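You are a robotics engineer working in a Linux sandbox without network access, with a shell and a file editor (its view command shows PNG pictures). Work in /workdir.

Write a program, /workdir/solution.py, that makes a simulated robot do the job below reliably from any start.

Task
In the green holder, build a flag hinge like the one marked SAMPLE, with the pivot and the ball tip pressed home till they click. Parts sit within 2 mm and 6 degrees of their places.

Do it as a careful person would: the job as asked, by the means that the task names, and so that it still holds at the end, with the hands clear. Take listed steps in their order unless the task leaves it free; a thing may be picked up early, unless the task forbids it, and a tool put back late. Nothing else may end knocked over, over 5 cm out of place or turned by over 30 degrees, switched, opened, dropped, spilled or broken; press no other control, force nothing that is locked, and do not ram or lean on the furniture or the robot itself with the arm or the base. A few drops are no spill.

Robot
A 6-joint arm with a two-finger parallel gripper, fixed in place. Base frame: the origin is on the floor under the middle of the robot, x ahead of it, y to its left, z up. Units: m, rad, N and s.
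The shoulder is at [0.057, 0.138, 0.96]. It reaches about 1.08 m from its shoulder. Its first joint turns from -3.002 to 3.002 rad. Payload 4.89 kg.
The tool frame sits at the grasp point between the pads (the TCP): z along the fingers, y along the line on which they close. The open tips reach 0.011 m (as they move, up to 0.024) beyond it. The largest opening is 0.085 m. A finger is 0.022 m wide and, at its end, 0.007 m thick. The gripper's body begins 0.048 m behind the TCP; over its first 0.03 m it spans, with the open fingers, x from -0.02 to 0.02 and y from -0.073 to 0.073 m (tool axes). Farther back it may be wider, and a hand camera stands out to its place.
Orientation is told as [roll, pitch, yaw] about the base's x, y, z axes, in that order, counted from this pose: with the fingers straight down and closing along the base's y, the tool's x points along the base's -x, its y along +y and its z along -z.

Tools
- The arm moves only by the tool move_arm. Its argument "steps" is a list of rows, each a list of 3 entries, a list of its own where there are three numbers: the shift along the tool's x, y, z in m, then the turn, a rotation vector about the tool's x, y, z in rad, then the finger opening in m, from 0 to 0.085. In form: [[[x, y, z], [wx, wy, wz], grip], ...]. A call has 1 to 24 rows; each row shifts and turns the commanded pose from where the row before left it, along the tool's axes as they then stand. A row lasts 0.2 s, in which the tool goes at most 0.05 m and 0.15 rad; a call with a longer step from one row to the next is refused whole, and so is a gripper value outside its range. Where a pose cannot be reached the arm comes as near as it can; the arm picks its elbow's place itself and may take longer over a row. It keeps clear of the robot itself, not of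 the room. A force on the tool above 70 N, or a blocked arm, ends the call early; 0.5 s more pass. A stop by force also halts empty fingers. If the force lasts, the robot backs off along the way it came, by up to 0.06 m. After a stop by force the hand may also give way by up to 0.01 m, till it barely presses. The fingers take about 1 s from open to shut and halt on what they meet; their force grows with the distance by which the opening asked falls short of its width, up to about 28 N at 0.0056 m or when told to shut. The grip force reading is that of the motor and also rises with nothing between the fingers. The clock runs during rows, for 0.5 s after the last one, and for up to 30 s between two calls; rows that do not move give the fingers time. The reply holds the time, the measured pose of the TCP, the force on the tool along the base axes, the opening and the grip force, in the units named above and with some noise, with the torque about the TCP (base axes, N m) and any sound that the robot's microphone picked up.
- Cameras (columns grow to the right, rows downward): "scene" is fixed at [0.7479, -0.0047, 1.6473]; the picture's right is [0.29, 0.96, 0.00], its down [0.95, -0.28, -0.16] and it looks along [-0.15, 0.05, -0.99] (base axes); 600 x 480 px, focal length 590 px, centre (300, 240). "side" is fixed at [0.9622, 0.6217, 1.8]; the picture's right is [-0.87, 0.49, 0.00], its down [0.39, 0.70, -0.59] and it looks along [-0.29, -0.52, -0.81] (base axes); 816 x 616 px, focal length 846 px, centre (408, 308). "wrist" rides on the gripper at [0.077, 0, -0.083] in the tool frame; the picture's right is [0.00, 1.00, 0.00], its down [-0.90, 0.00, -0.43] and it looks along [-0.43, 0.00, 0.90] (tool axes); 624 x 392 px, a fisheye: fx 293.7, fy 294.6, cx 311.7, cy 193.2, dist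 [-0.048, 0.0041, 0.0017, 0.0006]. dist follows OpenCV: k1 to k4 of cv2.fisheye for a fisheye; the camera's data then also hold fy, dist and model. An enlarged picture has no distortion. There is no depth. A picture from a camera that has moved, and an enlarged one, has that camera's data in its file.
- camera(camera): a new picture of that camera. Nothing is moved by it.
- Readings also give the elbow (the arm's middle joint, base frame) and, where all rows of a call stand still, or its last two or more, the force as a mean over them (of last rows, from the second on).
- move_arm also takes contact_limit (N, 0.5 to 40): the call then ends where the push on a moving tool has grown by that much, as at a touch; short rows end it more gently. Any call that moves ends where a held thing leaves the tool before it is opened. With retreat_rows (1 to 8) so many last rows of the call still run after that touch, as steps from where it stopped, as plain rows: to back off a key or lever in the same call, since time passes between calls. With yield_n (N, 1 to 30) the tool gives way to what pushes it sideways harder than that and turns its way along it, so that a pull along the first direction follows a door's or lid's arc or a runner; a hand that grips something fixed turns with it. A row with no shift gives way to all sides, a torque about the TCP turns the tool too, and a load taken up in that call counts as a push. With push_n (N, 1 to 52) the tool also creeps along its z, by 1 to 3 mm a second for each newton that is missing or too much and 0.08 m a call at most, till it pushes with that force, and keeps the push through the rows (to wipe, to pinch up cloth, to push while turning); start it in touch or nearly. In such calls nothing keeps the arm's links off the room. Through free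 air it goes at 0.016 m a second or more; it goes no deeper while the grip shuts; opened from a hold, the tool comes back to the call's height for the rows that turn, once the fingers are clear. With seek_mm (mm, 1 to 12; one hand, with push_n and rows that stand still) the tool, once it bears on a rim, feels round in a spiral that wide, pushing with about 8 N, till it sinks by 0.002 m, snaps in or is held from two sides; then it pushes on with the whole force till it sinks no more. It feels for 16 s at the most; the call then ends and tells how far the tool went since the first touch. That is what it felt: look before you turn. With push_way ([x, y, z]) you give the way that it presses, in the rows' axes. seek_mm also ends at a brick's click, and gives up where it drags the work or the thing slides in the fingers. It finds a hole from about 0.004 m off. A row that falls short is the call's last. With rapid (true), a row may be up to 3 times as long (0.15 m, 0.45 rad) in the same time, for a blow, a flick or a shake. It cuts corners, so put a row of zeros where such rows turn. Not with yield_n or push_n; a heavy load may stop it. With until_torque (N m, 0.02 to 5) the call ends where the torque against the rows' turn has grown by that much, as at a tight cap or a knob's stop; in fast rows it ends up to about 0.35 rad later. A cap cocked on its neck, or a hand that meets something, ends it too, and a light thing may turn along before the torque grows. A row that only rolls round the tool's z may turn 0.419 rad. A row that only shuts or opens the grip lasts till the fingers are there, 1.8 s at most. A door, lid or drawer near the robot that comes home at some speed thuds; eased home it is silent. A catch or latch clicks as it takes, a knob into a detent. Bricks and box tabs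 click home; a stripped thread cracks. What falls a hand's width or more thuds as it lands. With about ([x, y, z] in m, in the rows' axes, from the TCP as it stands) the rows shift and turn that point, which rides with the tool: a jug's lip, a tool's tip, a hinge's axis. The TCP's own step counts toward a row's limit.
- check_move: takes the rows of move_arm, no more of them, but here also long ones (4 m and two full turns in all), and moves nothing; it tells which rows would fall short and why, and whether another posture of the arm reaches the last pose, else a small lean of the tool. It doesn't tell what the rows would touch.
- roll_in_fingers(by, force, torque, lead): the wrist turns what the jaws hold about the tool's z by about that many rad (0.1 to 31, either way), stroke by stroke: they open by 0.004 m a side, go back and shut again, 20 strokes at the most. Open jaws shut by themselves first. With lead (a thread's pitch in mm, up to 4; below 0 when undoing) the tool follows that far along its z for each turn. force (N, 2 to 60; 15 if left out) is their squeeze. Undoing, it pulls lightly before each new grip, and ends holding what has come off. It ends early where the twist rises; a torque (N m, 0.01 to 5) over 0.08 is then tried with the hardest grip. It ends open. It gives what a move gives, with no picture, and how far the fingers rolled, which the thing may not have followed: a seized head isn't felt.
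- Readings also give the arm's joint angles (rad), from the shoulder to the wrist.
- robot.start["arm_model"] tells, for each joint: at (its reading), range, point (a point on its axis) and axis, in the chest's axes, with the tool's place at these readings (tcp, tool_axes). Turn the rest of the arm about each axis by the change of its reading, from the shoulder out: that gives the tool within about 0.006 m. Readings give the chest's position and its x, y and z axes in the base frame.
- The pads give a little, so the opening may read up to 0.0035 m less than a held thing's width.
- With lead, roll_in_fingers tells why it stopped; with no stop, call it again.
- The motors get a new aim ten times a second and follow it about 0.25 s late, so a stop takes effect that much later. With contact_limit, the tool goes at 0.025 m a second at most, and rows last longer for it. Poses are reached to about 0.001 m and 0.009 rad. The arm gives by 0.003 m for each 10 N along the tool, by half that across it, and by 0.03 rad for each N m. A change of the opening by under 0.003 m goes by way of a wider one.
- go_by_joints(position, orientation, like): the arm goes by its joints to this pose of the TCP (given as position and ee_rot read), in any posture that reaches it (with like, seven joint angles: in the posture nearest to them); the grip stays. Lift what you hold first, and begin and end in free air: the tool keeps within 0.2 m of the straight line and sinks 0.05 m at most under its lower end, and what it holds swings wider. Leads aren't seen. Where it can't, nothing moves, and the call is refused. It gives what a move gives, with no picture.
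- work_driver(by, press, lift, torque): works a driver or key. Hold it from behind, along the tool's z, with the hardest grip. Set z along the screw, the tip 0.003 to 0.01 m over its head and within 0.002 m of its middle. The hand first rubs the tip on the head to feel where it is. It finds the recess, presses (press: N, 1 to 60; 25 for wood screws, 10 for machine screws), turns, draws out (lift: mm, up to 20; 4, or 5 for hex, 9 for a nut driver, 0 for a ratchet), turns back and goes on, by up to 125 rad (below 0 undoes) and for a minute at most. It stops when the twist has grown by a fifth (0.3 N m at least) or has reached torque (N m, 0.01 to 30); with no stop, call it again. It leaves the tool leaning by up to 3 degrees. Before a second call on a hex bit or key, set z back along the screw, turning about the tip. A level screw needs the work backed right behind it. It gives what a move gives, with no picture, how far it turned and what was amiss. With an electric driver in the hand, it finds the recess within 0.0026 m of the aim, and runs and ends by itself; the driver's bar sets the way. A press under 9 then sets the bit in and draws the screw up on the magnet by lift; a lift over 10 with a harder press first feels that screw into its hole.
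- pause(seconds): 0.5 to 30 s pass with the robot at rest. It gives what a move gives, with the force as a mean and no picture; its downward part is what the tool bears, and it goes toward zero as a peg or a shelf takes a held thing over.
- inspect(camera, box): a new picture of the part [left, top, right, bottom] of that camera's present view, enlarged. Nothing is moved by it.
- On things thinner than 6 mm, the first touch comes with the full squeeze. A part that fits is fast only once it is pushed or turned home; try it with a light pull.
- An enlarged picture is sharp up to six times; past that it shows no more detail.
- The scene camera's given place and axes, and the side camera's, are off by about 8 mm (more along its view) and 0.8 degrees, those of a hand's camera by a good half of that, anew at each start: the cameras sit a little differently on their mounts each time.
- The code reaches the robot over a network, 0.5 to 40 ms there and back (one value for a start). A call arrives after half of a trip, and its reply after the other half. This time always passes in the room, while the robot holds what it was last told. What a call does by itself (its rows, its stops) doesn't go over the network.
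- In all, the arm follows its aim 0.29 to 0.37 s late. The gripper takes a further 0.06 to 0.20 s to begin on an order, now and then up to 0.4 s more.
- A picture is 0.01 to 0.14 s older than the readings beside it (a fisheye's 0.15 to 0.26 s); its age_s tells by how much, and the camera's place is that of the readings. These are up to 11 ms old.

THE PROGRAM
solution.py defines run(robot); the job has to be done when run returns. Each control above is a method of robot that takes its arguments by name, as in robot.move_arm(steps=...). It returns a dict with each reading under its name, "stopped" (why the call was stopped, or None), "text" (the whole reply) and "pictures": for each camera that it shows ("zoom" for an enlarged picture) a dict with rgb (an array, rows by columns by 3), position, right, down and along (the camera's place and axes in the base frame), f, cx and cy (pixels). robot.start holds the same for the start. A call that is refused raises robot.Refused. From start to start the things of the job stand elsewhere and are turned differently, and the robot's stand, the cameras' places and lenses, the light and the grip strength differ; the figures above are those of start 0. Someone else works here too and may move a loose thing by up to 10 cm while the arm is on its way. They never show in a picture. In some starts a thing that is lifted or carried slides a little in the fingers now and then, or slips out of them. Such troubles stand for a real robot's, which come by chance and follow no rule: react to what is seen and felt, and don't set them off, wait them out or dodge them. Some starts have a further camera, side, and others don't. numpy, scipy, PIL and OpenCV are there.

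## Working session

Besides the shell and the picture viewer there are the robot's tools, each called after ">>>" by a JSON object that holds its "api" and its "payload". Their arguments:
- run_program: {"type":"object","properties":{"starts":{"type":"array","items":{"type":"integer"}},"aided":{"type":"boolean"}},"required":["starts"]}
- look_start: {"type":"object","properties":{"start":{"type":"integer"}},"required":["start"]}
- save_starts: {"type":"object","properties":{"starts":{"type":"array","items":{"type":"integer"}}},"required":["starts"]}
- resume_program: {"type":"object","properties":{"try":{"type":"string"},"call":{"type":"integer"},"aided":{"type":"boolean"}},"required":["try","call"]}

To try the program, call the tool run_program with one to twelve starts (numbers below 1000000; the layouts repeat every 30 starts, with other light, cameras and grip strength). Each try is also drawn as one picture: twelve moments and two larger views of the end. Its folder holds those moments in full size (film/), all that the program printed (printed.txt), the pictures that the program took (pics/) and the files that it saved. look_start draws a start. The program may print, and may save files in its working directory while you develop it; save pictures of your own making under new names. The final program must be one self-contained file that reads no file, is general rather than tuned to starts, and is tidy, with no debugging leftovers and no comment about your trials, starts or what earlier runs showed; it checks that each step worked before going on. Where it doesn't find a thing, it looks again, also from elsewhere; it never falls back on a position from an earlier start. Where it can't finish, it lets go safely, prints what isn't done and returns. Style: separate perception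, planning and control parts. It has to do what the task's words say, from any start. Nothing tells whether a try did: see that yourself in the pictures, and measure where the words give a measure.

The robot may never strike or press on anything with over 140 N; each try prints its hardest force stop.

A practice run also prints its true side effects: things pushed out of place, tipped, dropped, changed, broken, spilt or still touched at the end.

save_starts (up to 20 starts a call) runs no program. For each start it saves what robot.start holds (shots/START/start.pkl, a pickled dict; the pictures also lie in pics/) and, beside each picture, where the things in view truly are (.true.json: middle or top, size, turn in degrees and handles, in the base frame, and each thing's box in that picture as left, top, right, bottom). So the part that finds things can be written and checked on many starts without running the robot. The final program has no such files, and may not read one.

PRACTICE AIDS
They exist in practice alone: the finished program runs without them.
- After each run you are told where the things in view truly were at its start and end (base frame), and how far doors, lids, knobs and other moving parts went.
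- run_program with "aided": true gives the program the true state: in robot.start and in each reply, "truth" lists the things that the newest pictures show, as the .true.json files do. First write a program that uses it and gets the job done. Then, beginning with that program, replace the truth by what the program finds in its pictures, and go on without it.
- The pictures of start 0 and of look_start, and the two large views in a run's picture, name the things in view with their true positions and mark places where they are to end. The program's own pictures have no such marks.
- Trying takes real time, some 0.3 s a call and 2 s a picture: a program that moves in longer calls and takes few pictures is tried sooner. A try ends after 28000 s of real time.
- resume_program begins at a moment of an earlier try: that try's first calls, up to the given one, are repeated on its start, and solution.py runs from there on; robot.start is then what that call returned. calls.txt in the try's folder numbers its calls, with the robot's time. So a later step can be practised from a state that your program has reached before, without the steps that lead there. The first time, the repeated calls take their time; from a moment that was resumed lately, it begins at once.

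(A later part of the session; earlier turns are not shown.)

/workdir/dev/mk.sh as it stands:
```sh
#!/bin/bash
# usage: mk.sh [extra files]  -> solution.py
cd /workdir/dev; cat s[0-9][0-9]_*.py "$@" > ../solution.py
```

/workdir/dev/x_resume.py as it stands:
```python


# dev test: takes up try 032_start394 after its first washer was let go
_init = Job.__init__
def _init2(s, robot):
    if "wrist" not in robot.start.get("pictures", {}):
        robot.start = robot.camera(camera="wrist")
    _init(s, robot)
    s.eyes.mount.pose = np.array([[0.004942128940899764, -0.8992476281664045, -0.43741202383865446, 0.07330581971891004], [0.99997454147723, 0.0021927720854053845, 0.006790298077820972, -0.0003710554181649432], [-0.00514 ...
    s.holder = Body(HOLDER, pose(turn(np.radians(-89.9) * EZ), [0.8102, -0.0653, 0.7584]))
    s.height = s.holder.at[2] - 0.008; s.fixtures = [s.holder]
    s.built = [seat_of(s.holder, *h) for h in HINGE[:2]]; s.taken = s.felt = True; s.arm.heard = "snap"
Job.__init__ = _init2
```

```bash
cd /workdir/dev; cat s05_arm.py; ls ../runs | tail -30; sed -n 140,185p ../runs/032_start394/calls.txt | cut -c1-160
```

```text
# ======================================================================================
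# Control: the arm and the gripper
# ======================================================================================

CREEP = 0.45 * MM       # how far a pushing tool goes through free air, for each row and newton
SCATTER = 0.45 * MM     # how far from its aim the tool comes to rest
GIVE = 0.3 * MM         # how far the arm gives for each newton along the tool
TOUCH = 5               # a force on the tool that neither a part's weight nor noise explains, N


class Arm:
    """Moves the tool by poses in the base frame, and keeps the newest readings.

    Rows count from the pose that the motors were last told, the aim, and every move ends a
    little off it by chance. So the aim is tracked apart from the measured pose of the tool.
    """

    def __init__(self, robot):
        self.robot = robot
        self.heard = ""
        self._read(robot.start)
        self.aim, self.aim_variance = self.tool, SCATTER ** 2
        self.order = min(self.opening, WIDEST)      # the opening that the fingers are told

    def _read(self, reply):
        rotation = Rotation.from_euler("xyz", reply["ee_rot"]).as_matrix() @ FINGERS_DOWN
        self.tool = pose(rotation, reply["position"])
        self.opening = reply["gripper_width"]
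        self.force = np.array(reply.get("mean force", reply["force"]))
        short = [f"out of reach in {why}" for key, why in reply.items() if key.startswith("out of reach")]
        self.stopped = reply["stopped"] or "".join(short)

    def call(self, control, **arguments):
        """Calls one of the robot's controls, and notes what was heard meanwhile."""
        try:
            reply = getattr(self.robot, control)(**arguments)
        except self.robot.Refused as refusal:
            raise Trouble(f"the robot refused a call: {refusal}") from refusal
        self.heard += str(reply.get("heard") or "")
        return reply

    def _track_aim(self, told, pushed):
        """Updates the aim after a call that was to end at the pose told."""
        distance, angle = gap(self.aim, told)
        miss = self.tool[:3, 3] - told[:3, 3]
        twist = gap(self.tool, told)[1]
        share = 1 if twist > 0.025 else 0.3 if angle > 0.004 else 0
        rotation = between(told, self.tool, share)[:3, :3]
        if self.stopped or pushed:
            self.aim, self.aim_variance = pose(rotation, self.tool[:3, 3] - GIVE * self.force), (2 * MM) ** 2
            return
        surprise = max(0, np.linalg.norm(miss) - 1.5 * MM)
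        variance = self.aim_variance + (0.2 * MM + 0.006 * distance) ** 2 + surprise ** 2
        share = variance / (variance + SCATTER ** 2) if distance > MM else 0
        self.aim, self.aim_variance = pose(rotation, told[:3, 3] + share * miss), (1 - share) * variance

    def follow(self, poses, rest=0, **options):
        """Runs through the poses, a row each, then stands for some rows. False if stopped."""
        poses = [self.aim, *poses]
        poses += poses[-1:] * rest
        steps = [inverse(a) @ b for a, b in itertools.pairwise(poses)]
        rows = [[s[:3, 3].tolist(), turn_vector(s[:3, :3]).tolist(), self.order] for s in steps]
        for first in range(0, len(rows), 24):
            self._read(self.call("move_arm", steps=rows[first:first + 24], **options))
            if self.stopped or first + 24 >= len(rows):
                self._track_aim(poses[min(first + 24, len(rows))], "push_n" in options)
                return not self.stopped

    def travel(self, legs):
        """Runs through legs in free air, with a row of rest at each corner."""
        if not self.follow([p for leg in legs for p in leg + leg[-1:]], rest=2):
            raise Trouble(f"the arm was stopped on its way: {self.stopped}")

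    def move(self, goal, stride=0.04):
        self.travel([sweep(self.aim, goal, stride)])

    def shift(self, by, stride=0.02):
        self.move(shifted(self.aim, by), stride)

    def rise(self, by):
        """Goes up by a height, and toward the robot as far as the reach calls for."""
        if by > 0:
            self.move(drawn_in(shifted(self.aim, by * EZ)), 0.02)

    @property
    def holds_something(self):
        return self.order == 0 and self.opening > 1.5 * MM

    def align(self, point, goal, tolerance):
        """Steps up and down until a point in the tool frame stands plumb over the goal."""
        for attempt in range(16):
            if np.linalg.norm(self.force) > TOUCH:
                raise Trouble("the hand touches something where it should be free")
            if np.linalg.norm((goal - carry(self.tool, point))[:2]) < tolerance * (1 + attempt / 12):
                break
            expected = self.aim[:3, 3] + self.tool[:3, :3] @ point
            self.shift(goal - expected + (1 - attempt % 2) * 2 * MM * EZ)

    def push(self, way, force, rows):
        """Creeps along a direction, which keeps the tool's place sideways, and pushes with a force."""
        if not self.follow([], rest=rows, push_n=force, push_way=(way @ self.aim[:3, :3]).tolist()):
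            raise Trouble(f"the arm was stopped while pushing: {self.stopped}")

    def creep(self, way, length, force):
        """Creeps on by a length or until it gets no further; returns what is left of the length."""
        end, left, before = self.tool[:3, 3] @ way + length, length, np.inf
        while left > 0.7 * MM and before - left > 0.4 * MM:
            gentle = force if left > 6 * MM else min(force, 2.5)
            self.push(way, gentle, int(np.clip((left - 2 * MM) / (CREEP * gentle), 2, 20)))
            before, left = left, end - self.tool[:3, 3] @ way
        return left

    @property
    def clicks(self):
        """How many snap joints have been heard to take, less those heard to come apart."""
        return self.heard.count("snap") + self.heard.count("click") - self.heard.count("pop")

    def grip(self, opening):
        self.order = float(np.clip(opening, 0, WIDEST))
        self.follow([], rest=4)
030_start135
030_start136
030_start137
030_start138
030_start139
030_start140
031_start141
031_start142
031_start143
031_start144
031_start145
031_start146
031_start147
031_start148
031_start149
032_start301
032_start332
032_start363
032_start394
032_start425
032_start456
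032_start487
032_start518
032_start549
032_start580
032_start611
032_start642
033_start180
033_start193
034_start394
140 306.4 s move_arm
141 307.9 s move_arm
142 312.6 s move_arm
143 315.5 s move_arm
144 316.6 s move_arm
145 317.7 s move_arm
146 319.6 s move_arm
147 321.9 s move_arm
148 323.9 s move_arm
149 323.9 s inspect
150 328.5 s move_arm
151 328.5 s inspect
152 333.1 s move_arm
153 333.1 s inspect
154 333.6 s inspect
155 335.6 s move_arm
156 335.6 s inspect
157 337.6 s move_arm
158 342.4 s move_arm
159 345.4 s move_arm
160 346.6 s move_arm
161 347.6 s move_arm
162 349.6 s move_arm
163 352.5 s move_arm
164 354.1 s move_arm
165 354.1 s inspect
166 357.3 s move_arm
167 357.4 s inspect
168 359.2 s move_arm
169 360.7 s move_arm
170 365.4 s move_arm
171 368.4 s move_arm
172 369.6 s move_arm
173 370.8 s move_arm
174 372.4 s move_arm
175 374.8 s move_arm
176 376.9 s move_arm
177 377.0 s inspect
178 381.5 s move_arm
179 381.5 s inspect
180 388.9 s move_arm
181 390.4 s move_arm
182 390.4 s inspect
183 394.9 s move_arm
184 394.9 s inspect
185 403.8 s move_arm
```

```bash
cd /workdir/dev; python - <<'E'
s=open('x_resume.py').read()
s=s.replace('''        robot.start = robot.camera(camera="wrist")
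''','''        robot.start = dict(robot.start, pictures=robot.r.camera(camera="wrist")["pictures"])
''')
open('x_resume.py','w').write(s)
E
./mk.sh x_dev.py x_resume.py; cat s02_fit.py
```

```text
# ======================================================================================
# Perception: pictures, and fitting shapes to their edges
# ======================================================================================

NOMINAL_MOUNT = pose(frame([-0.4303, 0, 0.9027], EY), [0.0769, 0, -0.0829])
BINS = 8                # number of edge directions that are told apart
PICTURE_JITTER = 0.12 * MM


class Mount:
    """The wrist camera's pose in the tool frame; all its pictures share one."""

    def __init__(self):
        self.pose = NOMINAL_MOUNT.copy()


def gradients(rgb, blur):
    """Colour structure tensor (xx, xy, yy) and the strength that counts as an edge."""
    smooth = cv2.GaussianBlur(rgb.astype(np.float32), (0, 0), blur)
    gx, gy = (cv2.Sobel(smooth, cv2.CV_32F, *d, scale=0.125) for d in ((1, 0), (0, 1)))
    tensor = np.dstack([(gx * gx).mean(2), (gx * gy).mean(2), (gy * gy).mean(2)])
    strength = np.sqrt(tensor[::3, ::3, 0] + tensor[::3, ::3, 2])
    return tensor, max(1.3, 2.2 * float(np.median(strength[strength > 0.01])))


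def edge_maps(rgb, tolerance, valid=None):
    """For each edge direction, how near each pixel is to such an edge (0 to 255)."""
    tensor, floor = gradients(rgb, 0.8)
    xx, xy, yy = cv2.split(tensor)
    strength = np.sqrt(xx + yy)
    angle = 0.5 * np.arctan2(2 * xy, xx - yy)
    steps = [(16 * strength * f(angle)).astype(np.int16) for f in (np.cos, np.sin)]
    ridge = cv2.Canny(*steps, 16 * floor, 16 * floor, L2gradient=True) > 0
    ridge &= strength > 1.5 * cv2.GaussianBlur(strength, (0, 0), 4) - 6
    if valid is not None:
        ridge &= valid
    maps = np.zeros((BINS, *ridge.shape), np.uint8)
    for k in range(BINS):
        along = ridge & (np.abs(np.cos(angle - k * np.pi / BINS)) > np.cos(0.85 * np.pi / BINS))
        for edges, worth in ((along, 150), (along & (strength > 2.5 * floor), 255)):
            away = cv2.distanceTransform((~edges).astype(np.uint8), cv2.DIST_L2, 3)
            near = worth * np.clip(1 - (np.minimum(away, tolerance) / tolerance) ** 2, 0, 1)
            maps[k] = np.maximum(maps[k], near.astype(np.uint8))
    return maps


def direction_bin(normals):
    return np.round(np.arctan2(normals[:, 1], normals[:, 0]) * BINS / np.pi).astype(int) % BINS


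class View:
    """An undistorted picture from the wrist camera."""

    def __init__(self, picture, tool, opening, mount):
        self.rgb, self.f = picture["rgb"], picture["f"]
        self.centre = np.array([picture["cx"], picture["cy"]]) - 0.5
        self.size = np.array(self.rgb.shape[1::-1])
        self.tool, self.opening, self.mount = tool, opening, mount
        self.hand = hand(tool, opening)
        self.tensor, self.floor = gradients(self.rgb, 0.9)
        self._maps = {}

    @property
    def eye(self):
        return self.tool @ self.mount.pose

    def project(self, points):
        local = carry(inverse(self.eye), points)
        return self.f * local[..., :2] / np.maximum(local[..., 2:], 1e-3) + self.centre

    def inside(self, pixels, margin=2):
        return ((pixels > margin) & (pixels < self.size - 1 - margin)).all(axis=-1)

    def scale(self, point):
        """Pixels per metre at a point."""
        return self.f / max(carry(inverse(self.eye), point)[2], 1e-3)

    def unhidden(self, points, others):
        eye = self.eye[:3, 3]
        seen = np.ones(len(points), bool)
        for other in (self.hand, *others):
            back = inverse(other.pose)
            shrink = -0.2 * MM if other is self.hand else 0.6 * MM
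            seen &= ~other.shape.hides(carry(back, points), carry(back, eye), shrink)
        return seen

    def outline(self, body, others=()):
        """The body's visible edge points (own frame), their pixels and their picture normals."""
        eye = carry(inverse(body.pose), self.eye[:3, 3])
        points, tangents = body.shape.outline(eye)
        world = carry(body.pose, points)
        pixels = self.project(world)
        step = self.project(world + MM * tangents @ body.pose[:3, :3].T) - pixels
        keep = self.inside(pixels) & (np.linalg.norm(step, axis=1) > 0.2 * MM * self.scale(body.at))
        keep[keep] = ~body.shape.hides(points[keep], eye, 1.1 * MM)
        keep[keep] = self.unhidden(world[keep], others)
        return points[keep], pixels[keep], unit(step[keep])[:, ::-1] * [-1, 1]

    def edges_across(self, pixels, normals, reach):
        """Offsets and weights of the three best edges along each normal, within reach pixels."""
        steps = np.arange(-int(reach) - 1, int(reach) + 2)
        grid = (pixels[:, None] + steps[:, None] * normals[:, None]).astype(np.float32)
        xx, xy, yy = cv2.split(cv2.remap(self.tensor, grid, None, cv2.INTER_LINEAR))
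        nx, ny = normals[:, :1], normals[:, 1:]
        across = nx * nx * xx + 2 * nx * ny * xy + ny * ny * yy
        strength = np.sqrt(np.maximum(across - 3 * (xx + yy - across), 0))
        before, here, after = strength[:, :-2], strength[:, 1:-1], strength[:, 2:]
        peak = (here >= before) & (here > after) & (here > self.floor)
        offset = steps[1:-1] + 0.5 * (before - after) / np.minimum(before - 2 * here + after, -1e-6)
        weight = np.where(peak, np.minimum(here / (10 * self.floor), 1) ** 0.6, 0)
        best = np.argsort(-weight * np.exp(-(steps[1:-1] / reach) ** 2), axis=1)[:, :3]
        weight = np.take_along_axis(weight, best, 1)
        return np.where(weight > 0, np.take_along_axis(offset, best, 1), 0), weight

    def maps(self, point, tolerance):
        """Edge maps for things near a point, and the factor by which they are reduced."""
        scale = self.scale(point)
        factor = min(1.0, round(2.5 / (scale * MM), 1) or 0.1)
        key = factor, max(2, round(tolerance * scale * factor))
        if key not in self._maps:
            small = cv2.resize(self.rgb, None, fx=factor, fy=factor, interpolation=cv2.INTER_AREA)
            self._maps[key] = edge_maps(small, key[1])
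        return self._maps[key], factor

    def colours(self, points, others=()):
        """The colours at those of the points that are in view."""
        pixels = self.project(points)
        pixels = np.round(pixels[self.inside(pixels) & self.unhidden(points, others)]).astype(int)
        return self.rgb[pixels[:, 1], pixels[:, 0]].astype(float)


def shift_scores(views, body, shifts, others=(), tolerance=1.2 * MM):
    """For each shift of the body, the share of its outline that falls on edges; and its length."""
    total, visible = np.zeros(len(shifts)), 0
    for view in views:
        points, _, normals = view.outline(body, others)
        if len(points) < 8:
            continue
        pick = np.linspace(0, len(points) - 1, min(len(points), 140)).astype(int)
        maps, factor = view.maps(body.middle, tolerance)
        pixels = (view.project(carry(body.pose, points[pick]) + shifts[:, None]) + 0.5) * factor
        pixels = np.clip(pixels.astype(int), 0, np.array(maps.shape[:0:-1]) - 1)
        hits = maps[direction_bin(normals[pick]), pixels[..., 1], pixels[..., 0]]
        total += len(points) * hits.mean(axis=1) / 255
        visible += len(points)
    return total / max(visible, 1), visible


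def lattice(spans, step, axes=np.eye(3)):
    """Shifts on a grid that runs from -span to span along each of the axes (columns)."""
    ticks = [np.arange(-int(span / step), int(span / step) + 1) * step for span in spans]
    return np.stack(np.meshgrid(*ticks), -1).reshape(-1, 3) @ axes.T


def best_shift(views, body, shifts, others=()):
    scores, visible = shift_scores(views, body, shifts, others)
    best = int(np.argmax(scores - 2 * np.linalg.norm(shifts, axis=1)))
    return Body(body.shape, shifted(body.pose, shifts[best]), float(scores[best]), visible)


class Matches:
    """Edge points of a body in one view, with the picture's edges near them."""

    def __init__(self, view, body, reach, others=()):
        self.view = view
        self.points, self.pixels, self.normals = view.outline(body, others)
        self.scale = view.scale(body.middle)
        self.reach = max(2.5, reach * self.scale)
        self.offsets = self.weights = np.zeros((0, 3))
        if len(self.points):
            self.offsets, self.weights = view.edges_across(self.pixels, self.normals, self.reach)

    def pull(self, where, jitter, sharpness):
        """Residuals (pixels), their weights, and their gradients by the points' places."""
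        eye = self.view.eye
        world = carry(where, self.points)
        local = carry(inverse(eye), world)
        moved = self.view.project(world) + jitter * self.scale - self.pixels
        misses = (moved * self.normals).sum(axis=1)[:, None] - self.offsets
        spread = max(0.6, self.reach / sharpness)
        belief = self.weights * np.exp(-0.5 * (misses / spread) ** 2)
        total = belief.sum(axis=1) + 1e-12
        residuals = (belief * misses).sum(axis=1) / total
        weights = total / (total + 0.15) / (4 * spread ** 2)
        depthwise = -(self.normals * local[:, :2]).sum(axis=1) / local[:, 2]
        slopes = np.column_stack([self.normals, depthwise]) * (self.view.f / local[:, 2:])
        return world, residuals, weights, slopes @ eye[:3, :3].T

    def support(self):
        """How many of the points have an edge right at them."""
        close = np.abs(self.offsets) < max(1.2, 0.3 * MM * self.scale)
        return float(np.minimum((self.weights * close).max(axis=1, initial=0) * 2.5, 1).sum())


class Doubt:
    """How far a body may be from its guessed pose: along and about three axes (columns).

    The axes meet at a point of the body (own frame), by default its middle.
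    """

    def __init__(self, along, about, axes=np.eye(3), point=None):
        self.axes, self.point = axes, point
        self.weights = 1 / np.concatenate([np.broadcast_to(along, 3), np.broadcast_to(about, 3)]) ** 2

    def centre(self, body):
        return body.middle if self.point is None else carry(body.pose, self.point)


def adjust(matches, body, guess, doubt, jitters, mount=None, sharpness=(2, 2.5, 3, 4, 5)):
    """Gauss-Newton steps on the body's pose, each picture's small jitter and perhaps the mount."""
    size = 12 + jitters.size
    prior = np.concatenate([doubt.weights, [(8 * MM) ** -2] * 3, [0.015 ** -2] * 3,
                            [PICTURE_JITTER ** -2] * jitters.size])
    for sharp in sharpness:
        middle = doubt.centre(body)
        state = np.zeros(size)
        state[:3] = (middle - doubt.centre(guess)) @ doubt.axes
        state[3:6] = turn_vector(body.pose[:3, :3] @ guess.pose[:3, :3].T) @ doubt.axes
        state[12:] = jitters.ravel()
        if mount:
            error = inverse(NOMINAL_MOUNT) @ mount.pose
            state[6:12] = [*error[:3, 3], *turn_vector(error[:3, :3])]
        normal, right = np.diag(prior), -prior * state
        for i, match in enumerate(matches):
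            world, residuals, weights, slopes = match.pull(body.pose, jitters[i], sharp)
            jacobian = np.zeros((len(world), size))
            jacobian[:, :3] = slopes @ doubt.axes
            jacobian[:, 3:6] = np.cross(world - middle, slopes) @ doubt.axes
            jacobian[:, 12 + 2 * i:14 + 2 * i] = match.normals * match.scale
            if mount:
                eye = match.view.eye
                jacobian[:, 6:9] = -slopes @ eye[:3, :3]
                jacobian[:, 9:12] = -np.cross(world - eye[:3, 3], slopes) @ eye[:3, :3]
            normal += jacobian.T @ (jacobian * weights[:, None])
            right -= jacobian.T @ (weights * residuals)
        step = np.linalg.solve(normal, right)
        rotation = turn(doubt.axes @ step[3:6])
        body = Body(body.shape, pose(rotation @ body.pose[:3, :3],
                                     middle + rotation @ (body.at - middle) + doubt.axes @ step[:3]))
        jitters += step[12:].reshape(-1, 2)
        if mount:
            mount.pose = mount.pose @ pose(turn(step[9:12]), step[6:9])
    return body


def rated(views, body, others=()):
    """The body with the quality that the views give it."""
    matches = [Matches(view, body, 0.5 * MM, others) for view in views]
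    visible = max(sum(len(match.points) for match in matches), 30)
    return Body(body.shape, body.pose, sum(match.support() for match in matches) / visible, visible)


def fit(views, start, doubt, others=(), reaches=(2.0, 1.2, 0.7, 0.5), guess=None):
    """The pose near start at which the shape's outline lies best on the pictures' edges."""
    body, jitters = start, np.zeros((len(views), 2))
    for reach in reaches:
        matches = [Matches(view, body, reach * MM, others) for view in views]
        body = adjust(matches, body, guess or start, doubt, jitters)
    return rated(views, body, others)


def calibrate(views, holders, mount):
    """Sets the mount from the holder as fitted in each view alone; returns the holder."""
    guess = Body(HOLDER, pose(turn(EZ * heading(holders[0].pose[:3, 0])), holders[0].at))
    points = HOLDER.skin[::40]
    pixels = [view.project(carry(holder.pose, points)) for view, holder in zip(views, holders)]

    def misses(x):
        mount.pose = NOMINAL_MOUNT @ pose(turn(x[3:6]), x[:3])
        world = carry(shifted(guess.pose @ pose(turn(EZ * x[9])), x[6:9]), points)
        return np.concatenate([(view.project(world) - seen).ravel() for view, seen in zip(views, pixels)]
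                              + [x[:3] / (4 * MM), x[3:6] / 0.008])

    x = least_squares(misses, np.zeros(10)).x
    misses(x)
    holder = Body(HOLDER, shifted(guess.pose @ pose(turn(EZ * x[9])), x[6:9]))
    doubt, jitters = Doubt(20 * MM, (0.002, 0.002, 0.2)), np.zeros((len(views), 2))
    for reach in (1.2, 0.8, 0.6, 0.5):
        matches = [Matches(view, holder, reach * MM) for view in views]
        holder = adjust(matches, holder, guess, doubt, jitters, mount)
    return rated(views, holder)
```

>>> {"api": "resume_program", "payload": {"try": "032_start394", "call": 148}}

```text
start 394: the program ran to its end; ended at 596 s after 140 calls; force stops 0; side effects: none; picture: runs/035_start394/film.png
truly, at the start (base frame, m): short hinge wing middle [0.638, -0.283, 0.757], turned 84.0 degrees; brass washer middle [0.78, 0.153, 0.771], turned -53.0 degrees; black ball race middle [0.808, 0.116, 0.774], turned -53.0 degrees; brass washer middle [0.835, 0.08, 0.771], turned -53.0 degrees; long hinge wing middle [0.839, -0.279, 0.772], turned 82.0 degrees; stepped pivot middle [0.826, 0.174, 0.812], turned -53.0 degrees; ball tip middle [0.865, 0.122, 0.775], turned -53.0 degrees; parts board middle [0.825, 0.13, 0.772], turned -53.0 degrees
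truly, at the end (base frame, m): short hinge wing middle [0.81, -0.084, 0.781], turned -90.0 degrees; brass washer middle [0.81, -0.065, 0.805], turned -98.0 degrees; black ball race middle [0.81, -0.066, 0.811], turned -60.0 degrees; brass washer middle [0.81, -0.066, 0.816], turned -60.0 degrees; long hinge wing middle [0.81, -0.031, 0.84], turned 90.0 degrees; stepped pivot middle [0.81, -0.065, 0.823], turned -75.0 degrees; ball tip middle [0.81, -0.065, 0.88], turned -74.0 degrees; parts board middle [0.825, 0.13, 0.772], turned -53.0 degrees; parts board middle [0.715, -0.259, 0.768], turned -90.0 degrees; raking hook middle [1.19, 0.079, 0.937], turned -87.0 degrees
truly, parts that move: hinge's free leaf turns from 178 (shut) to 0 (open) degrees: -0 at the start, -0 to -0 on the way, -0 at the end
The hinge is built.
```

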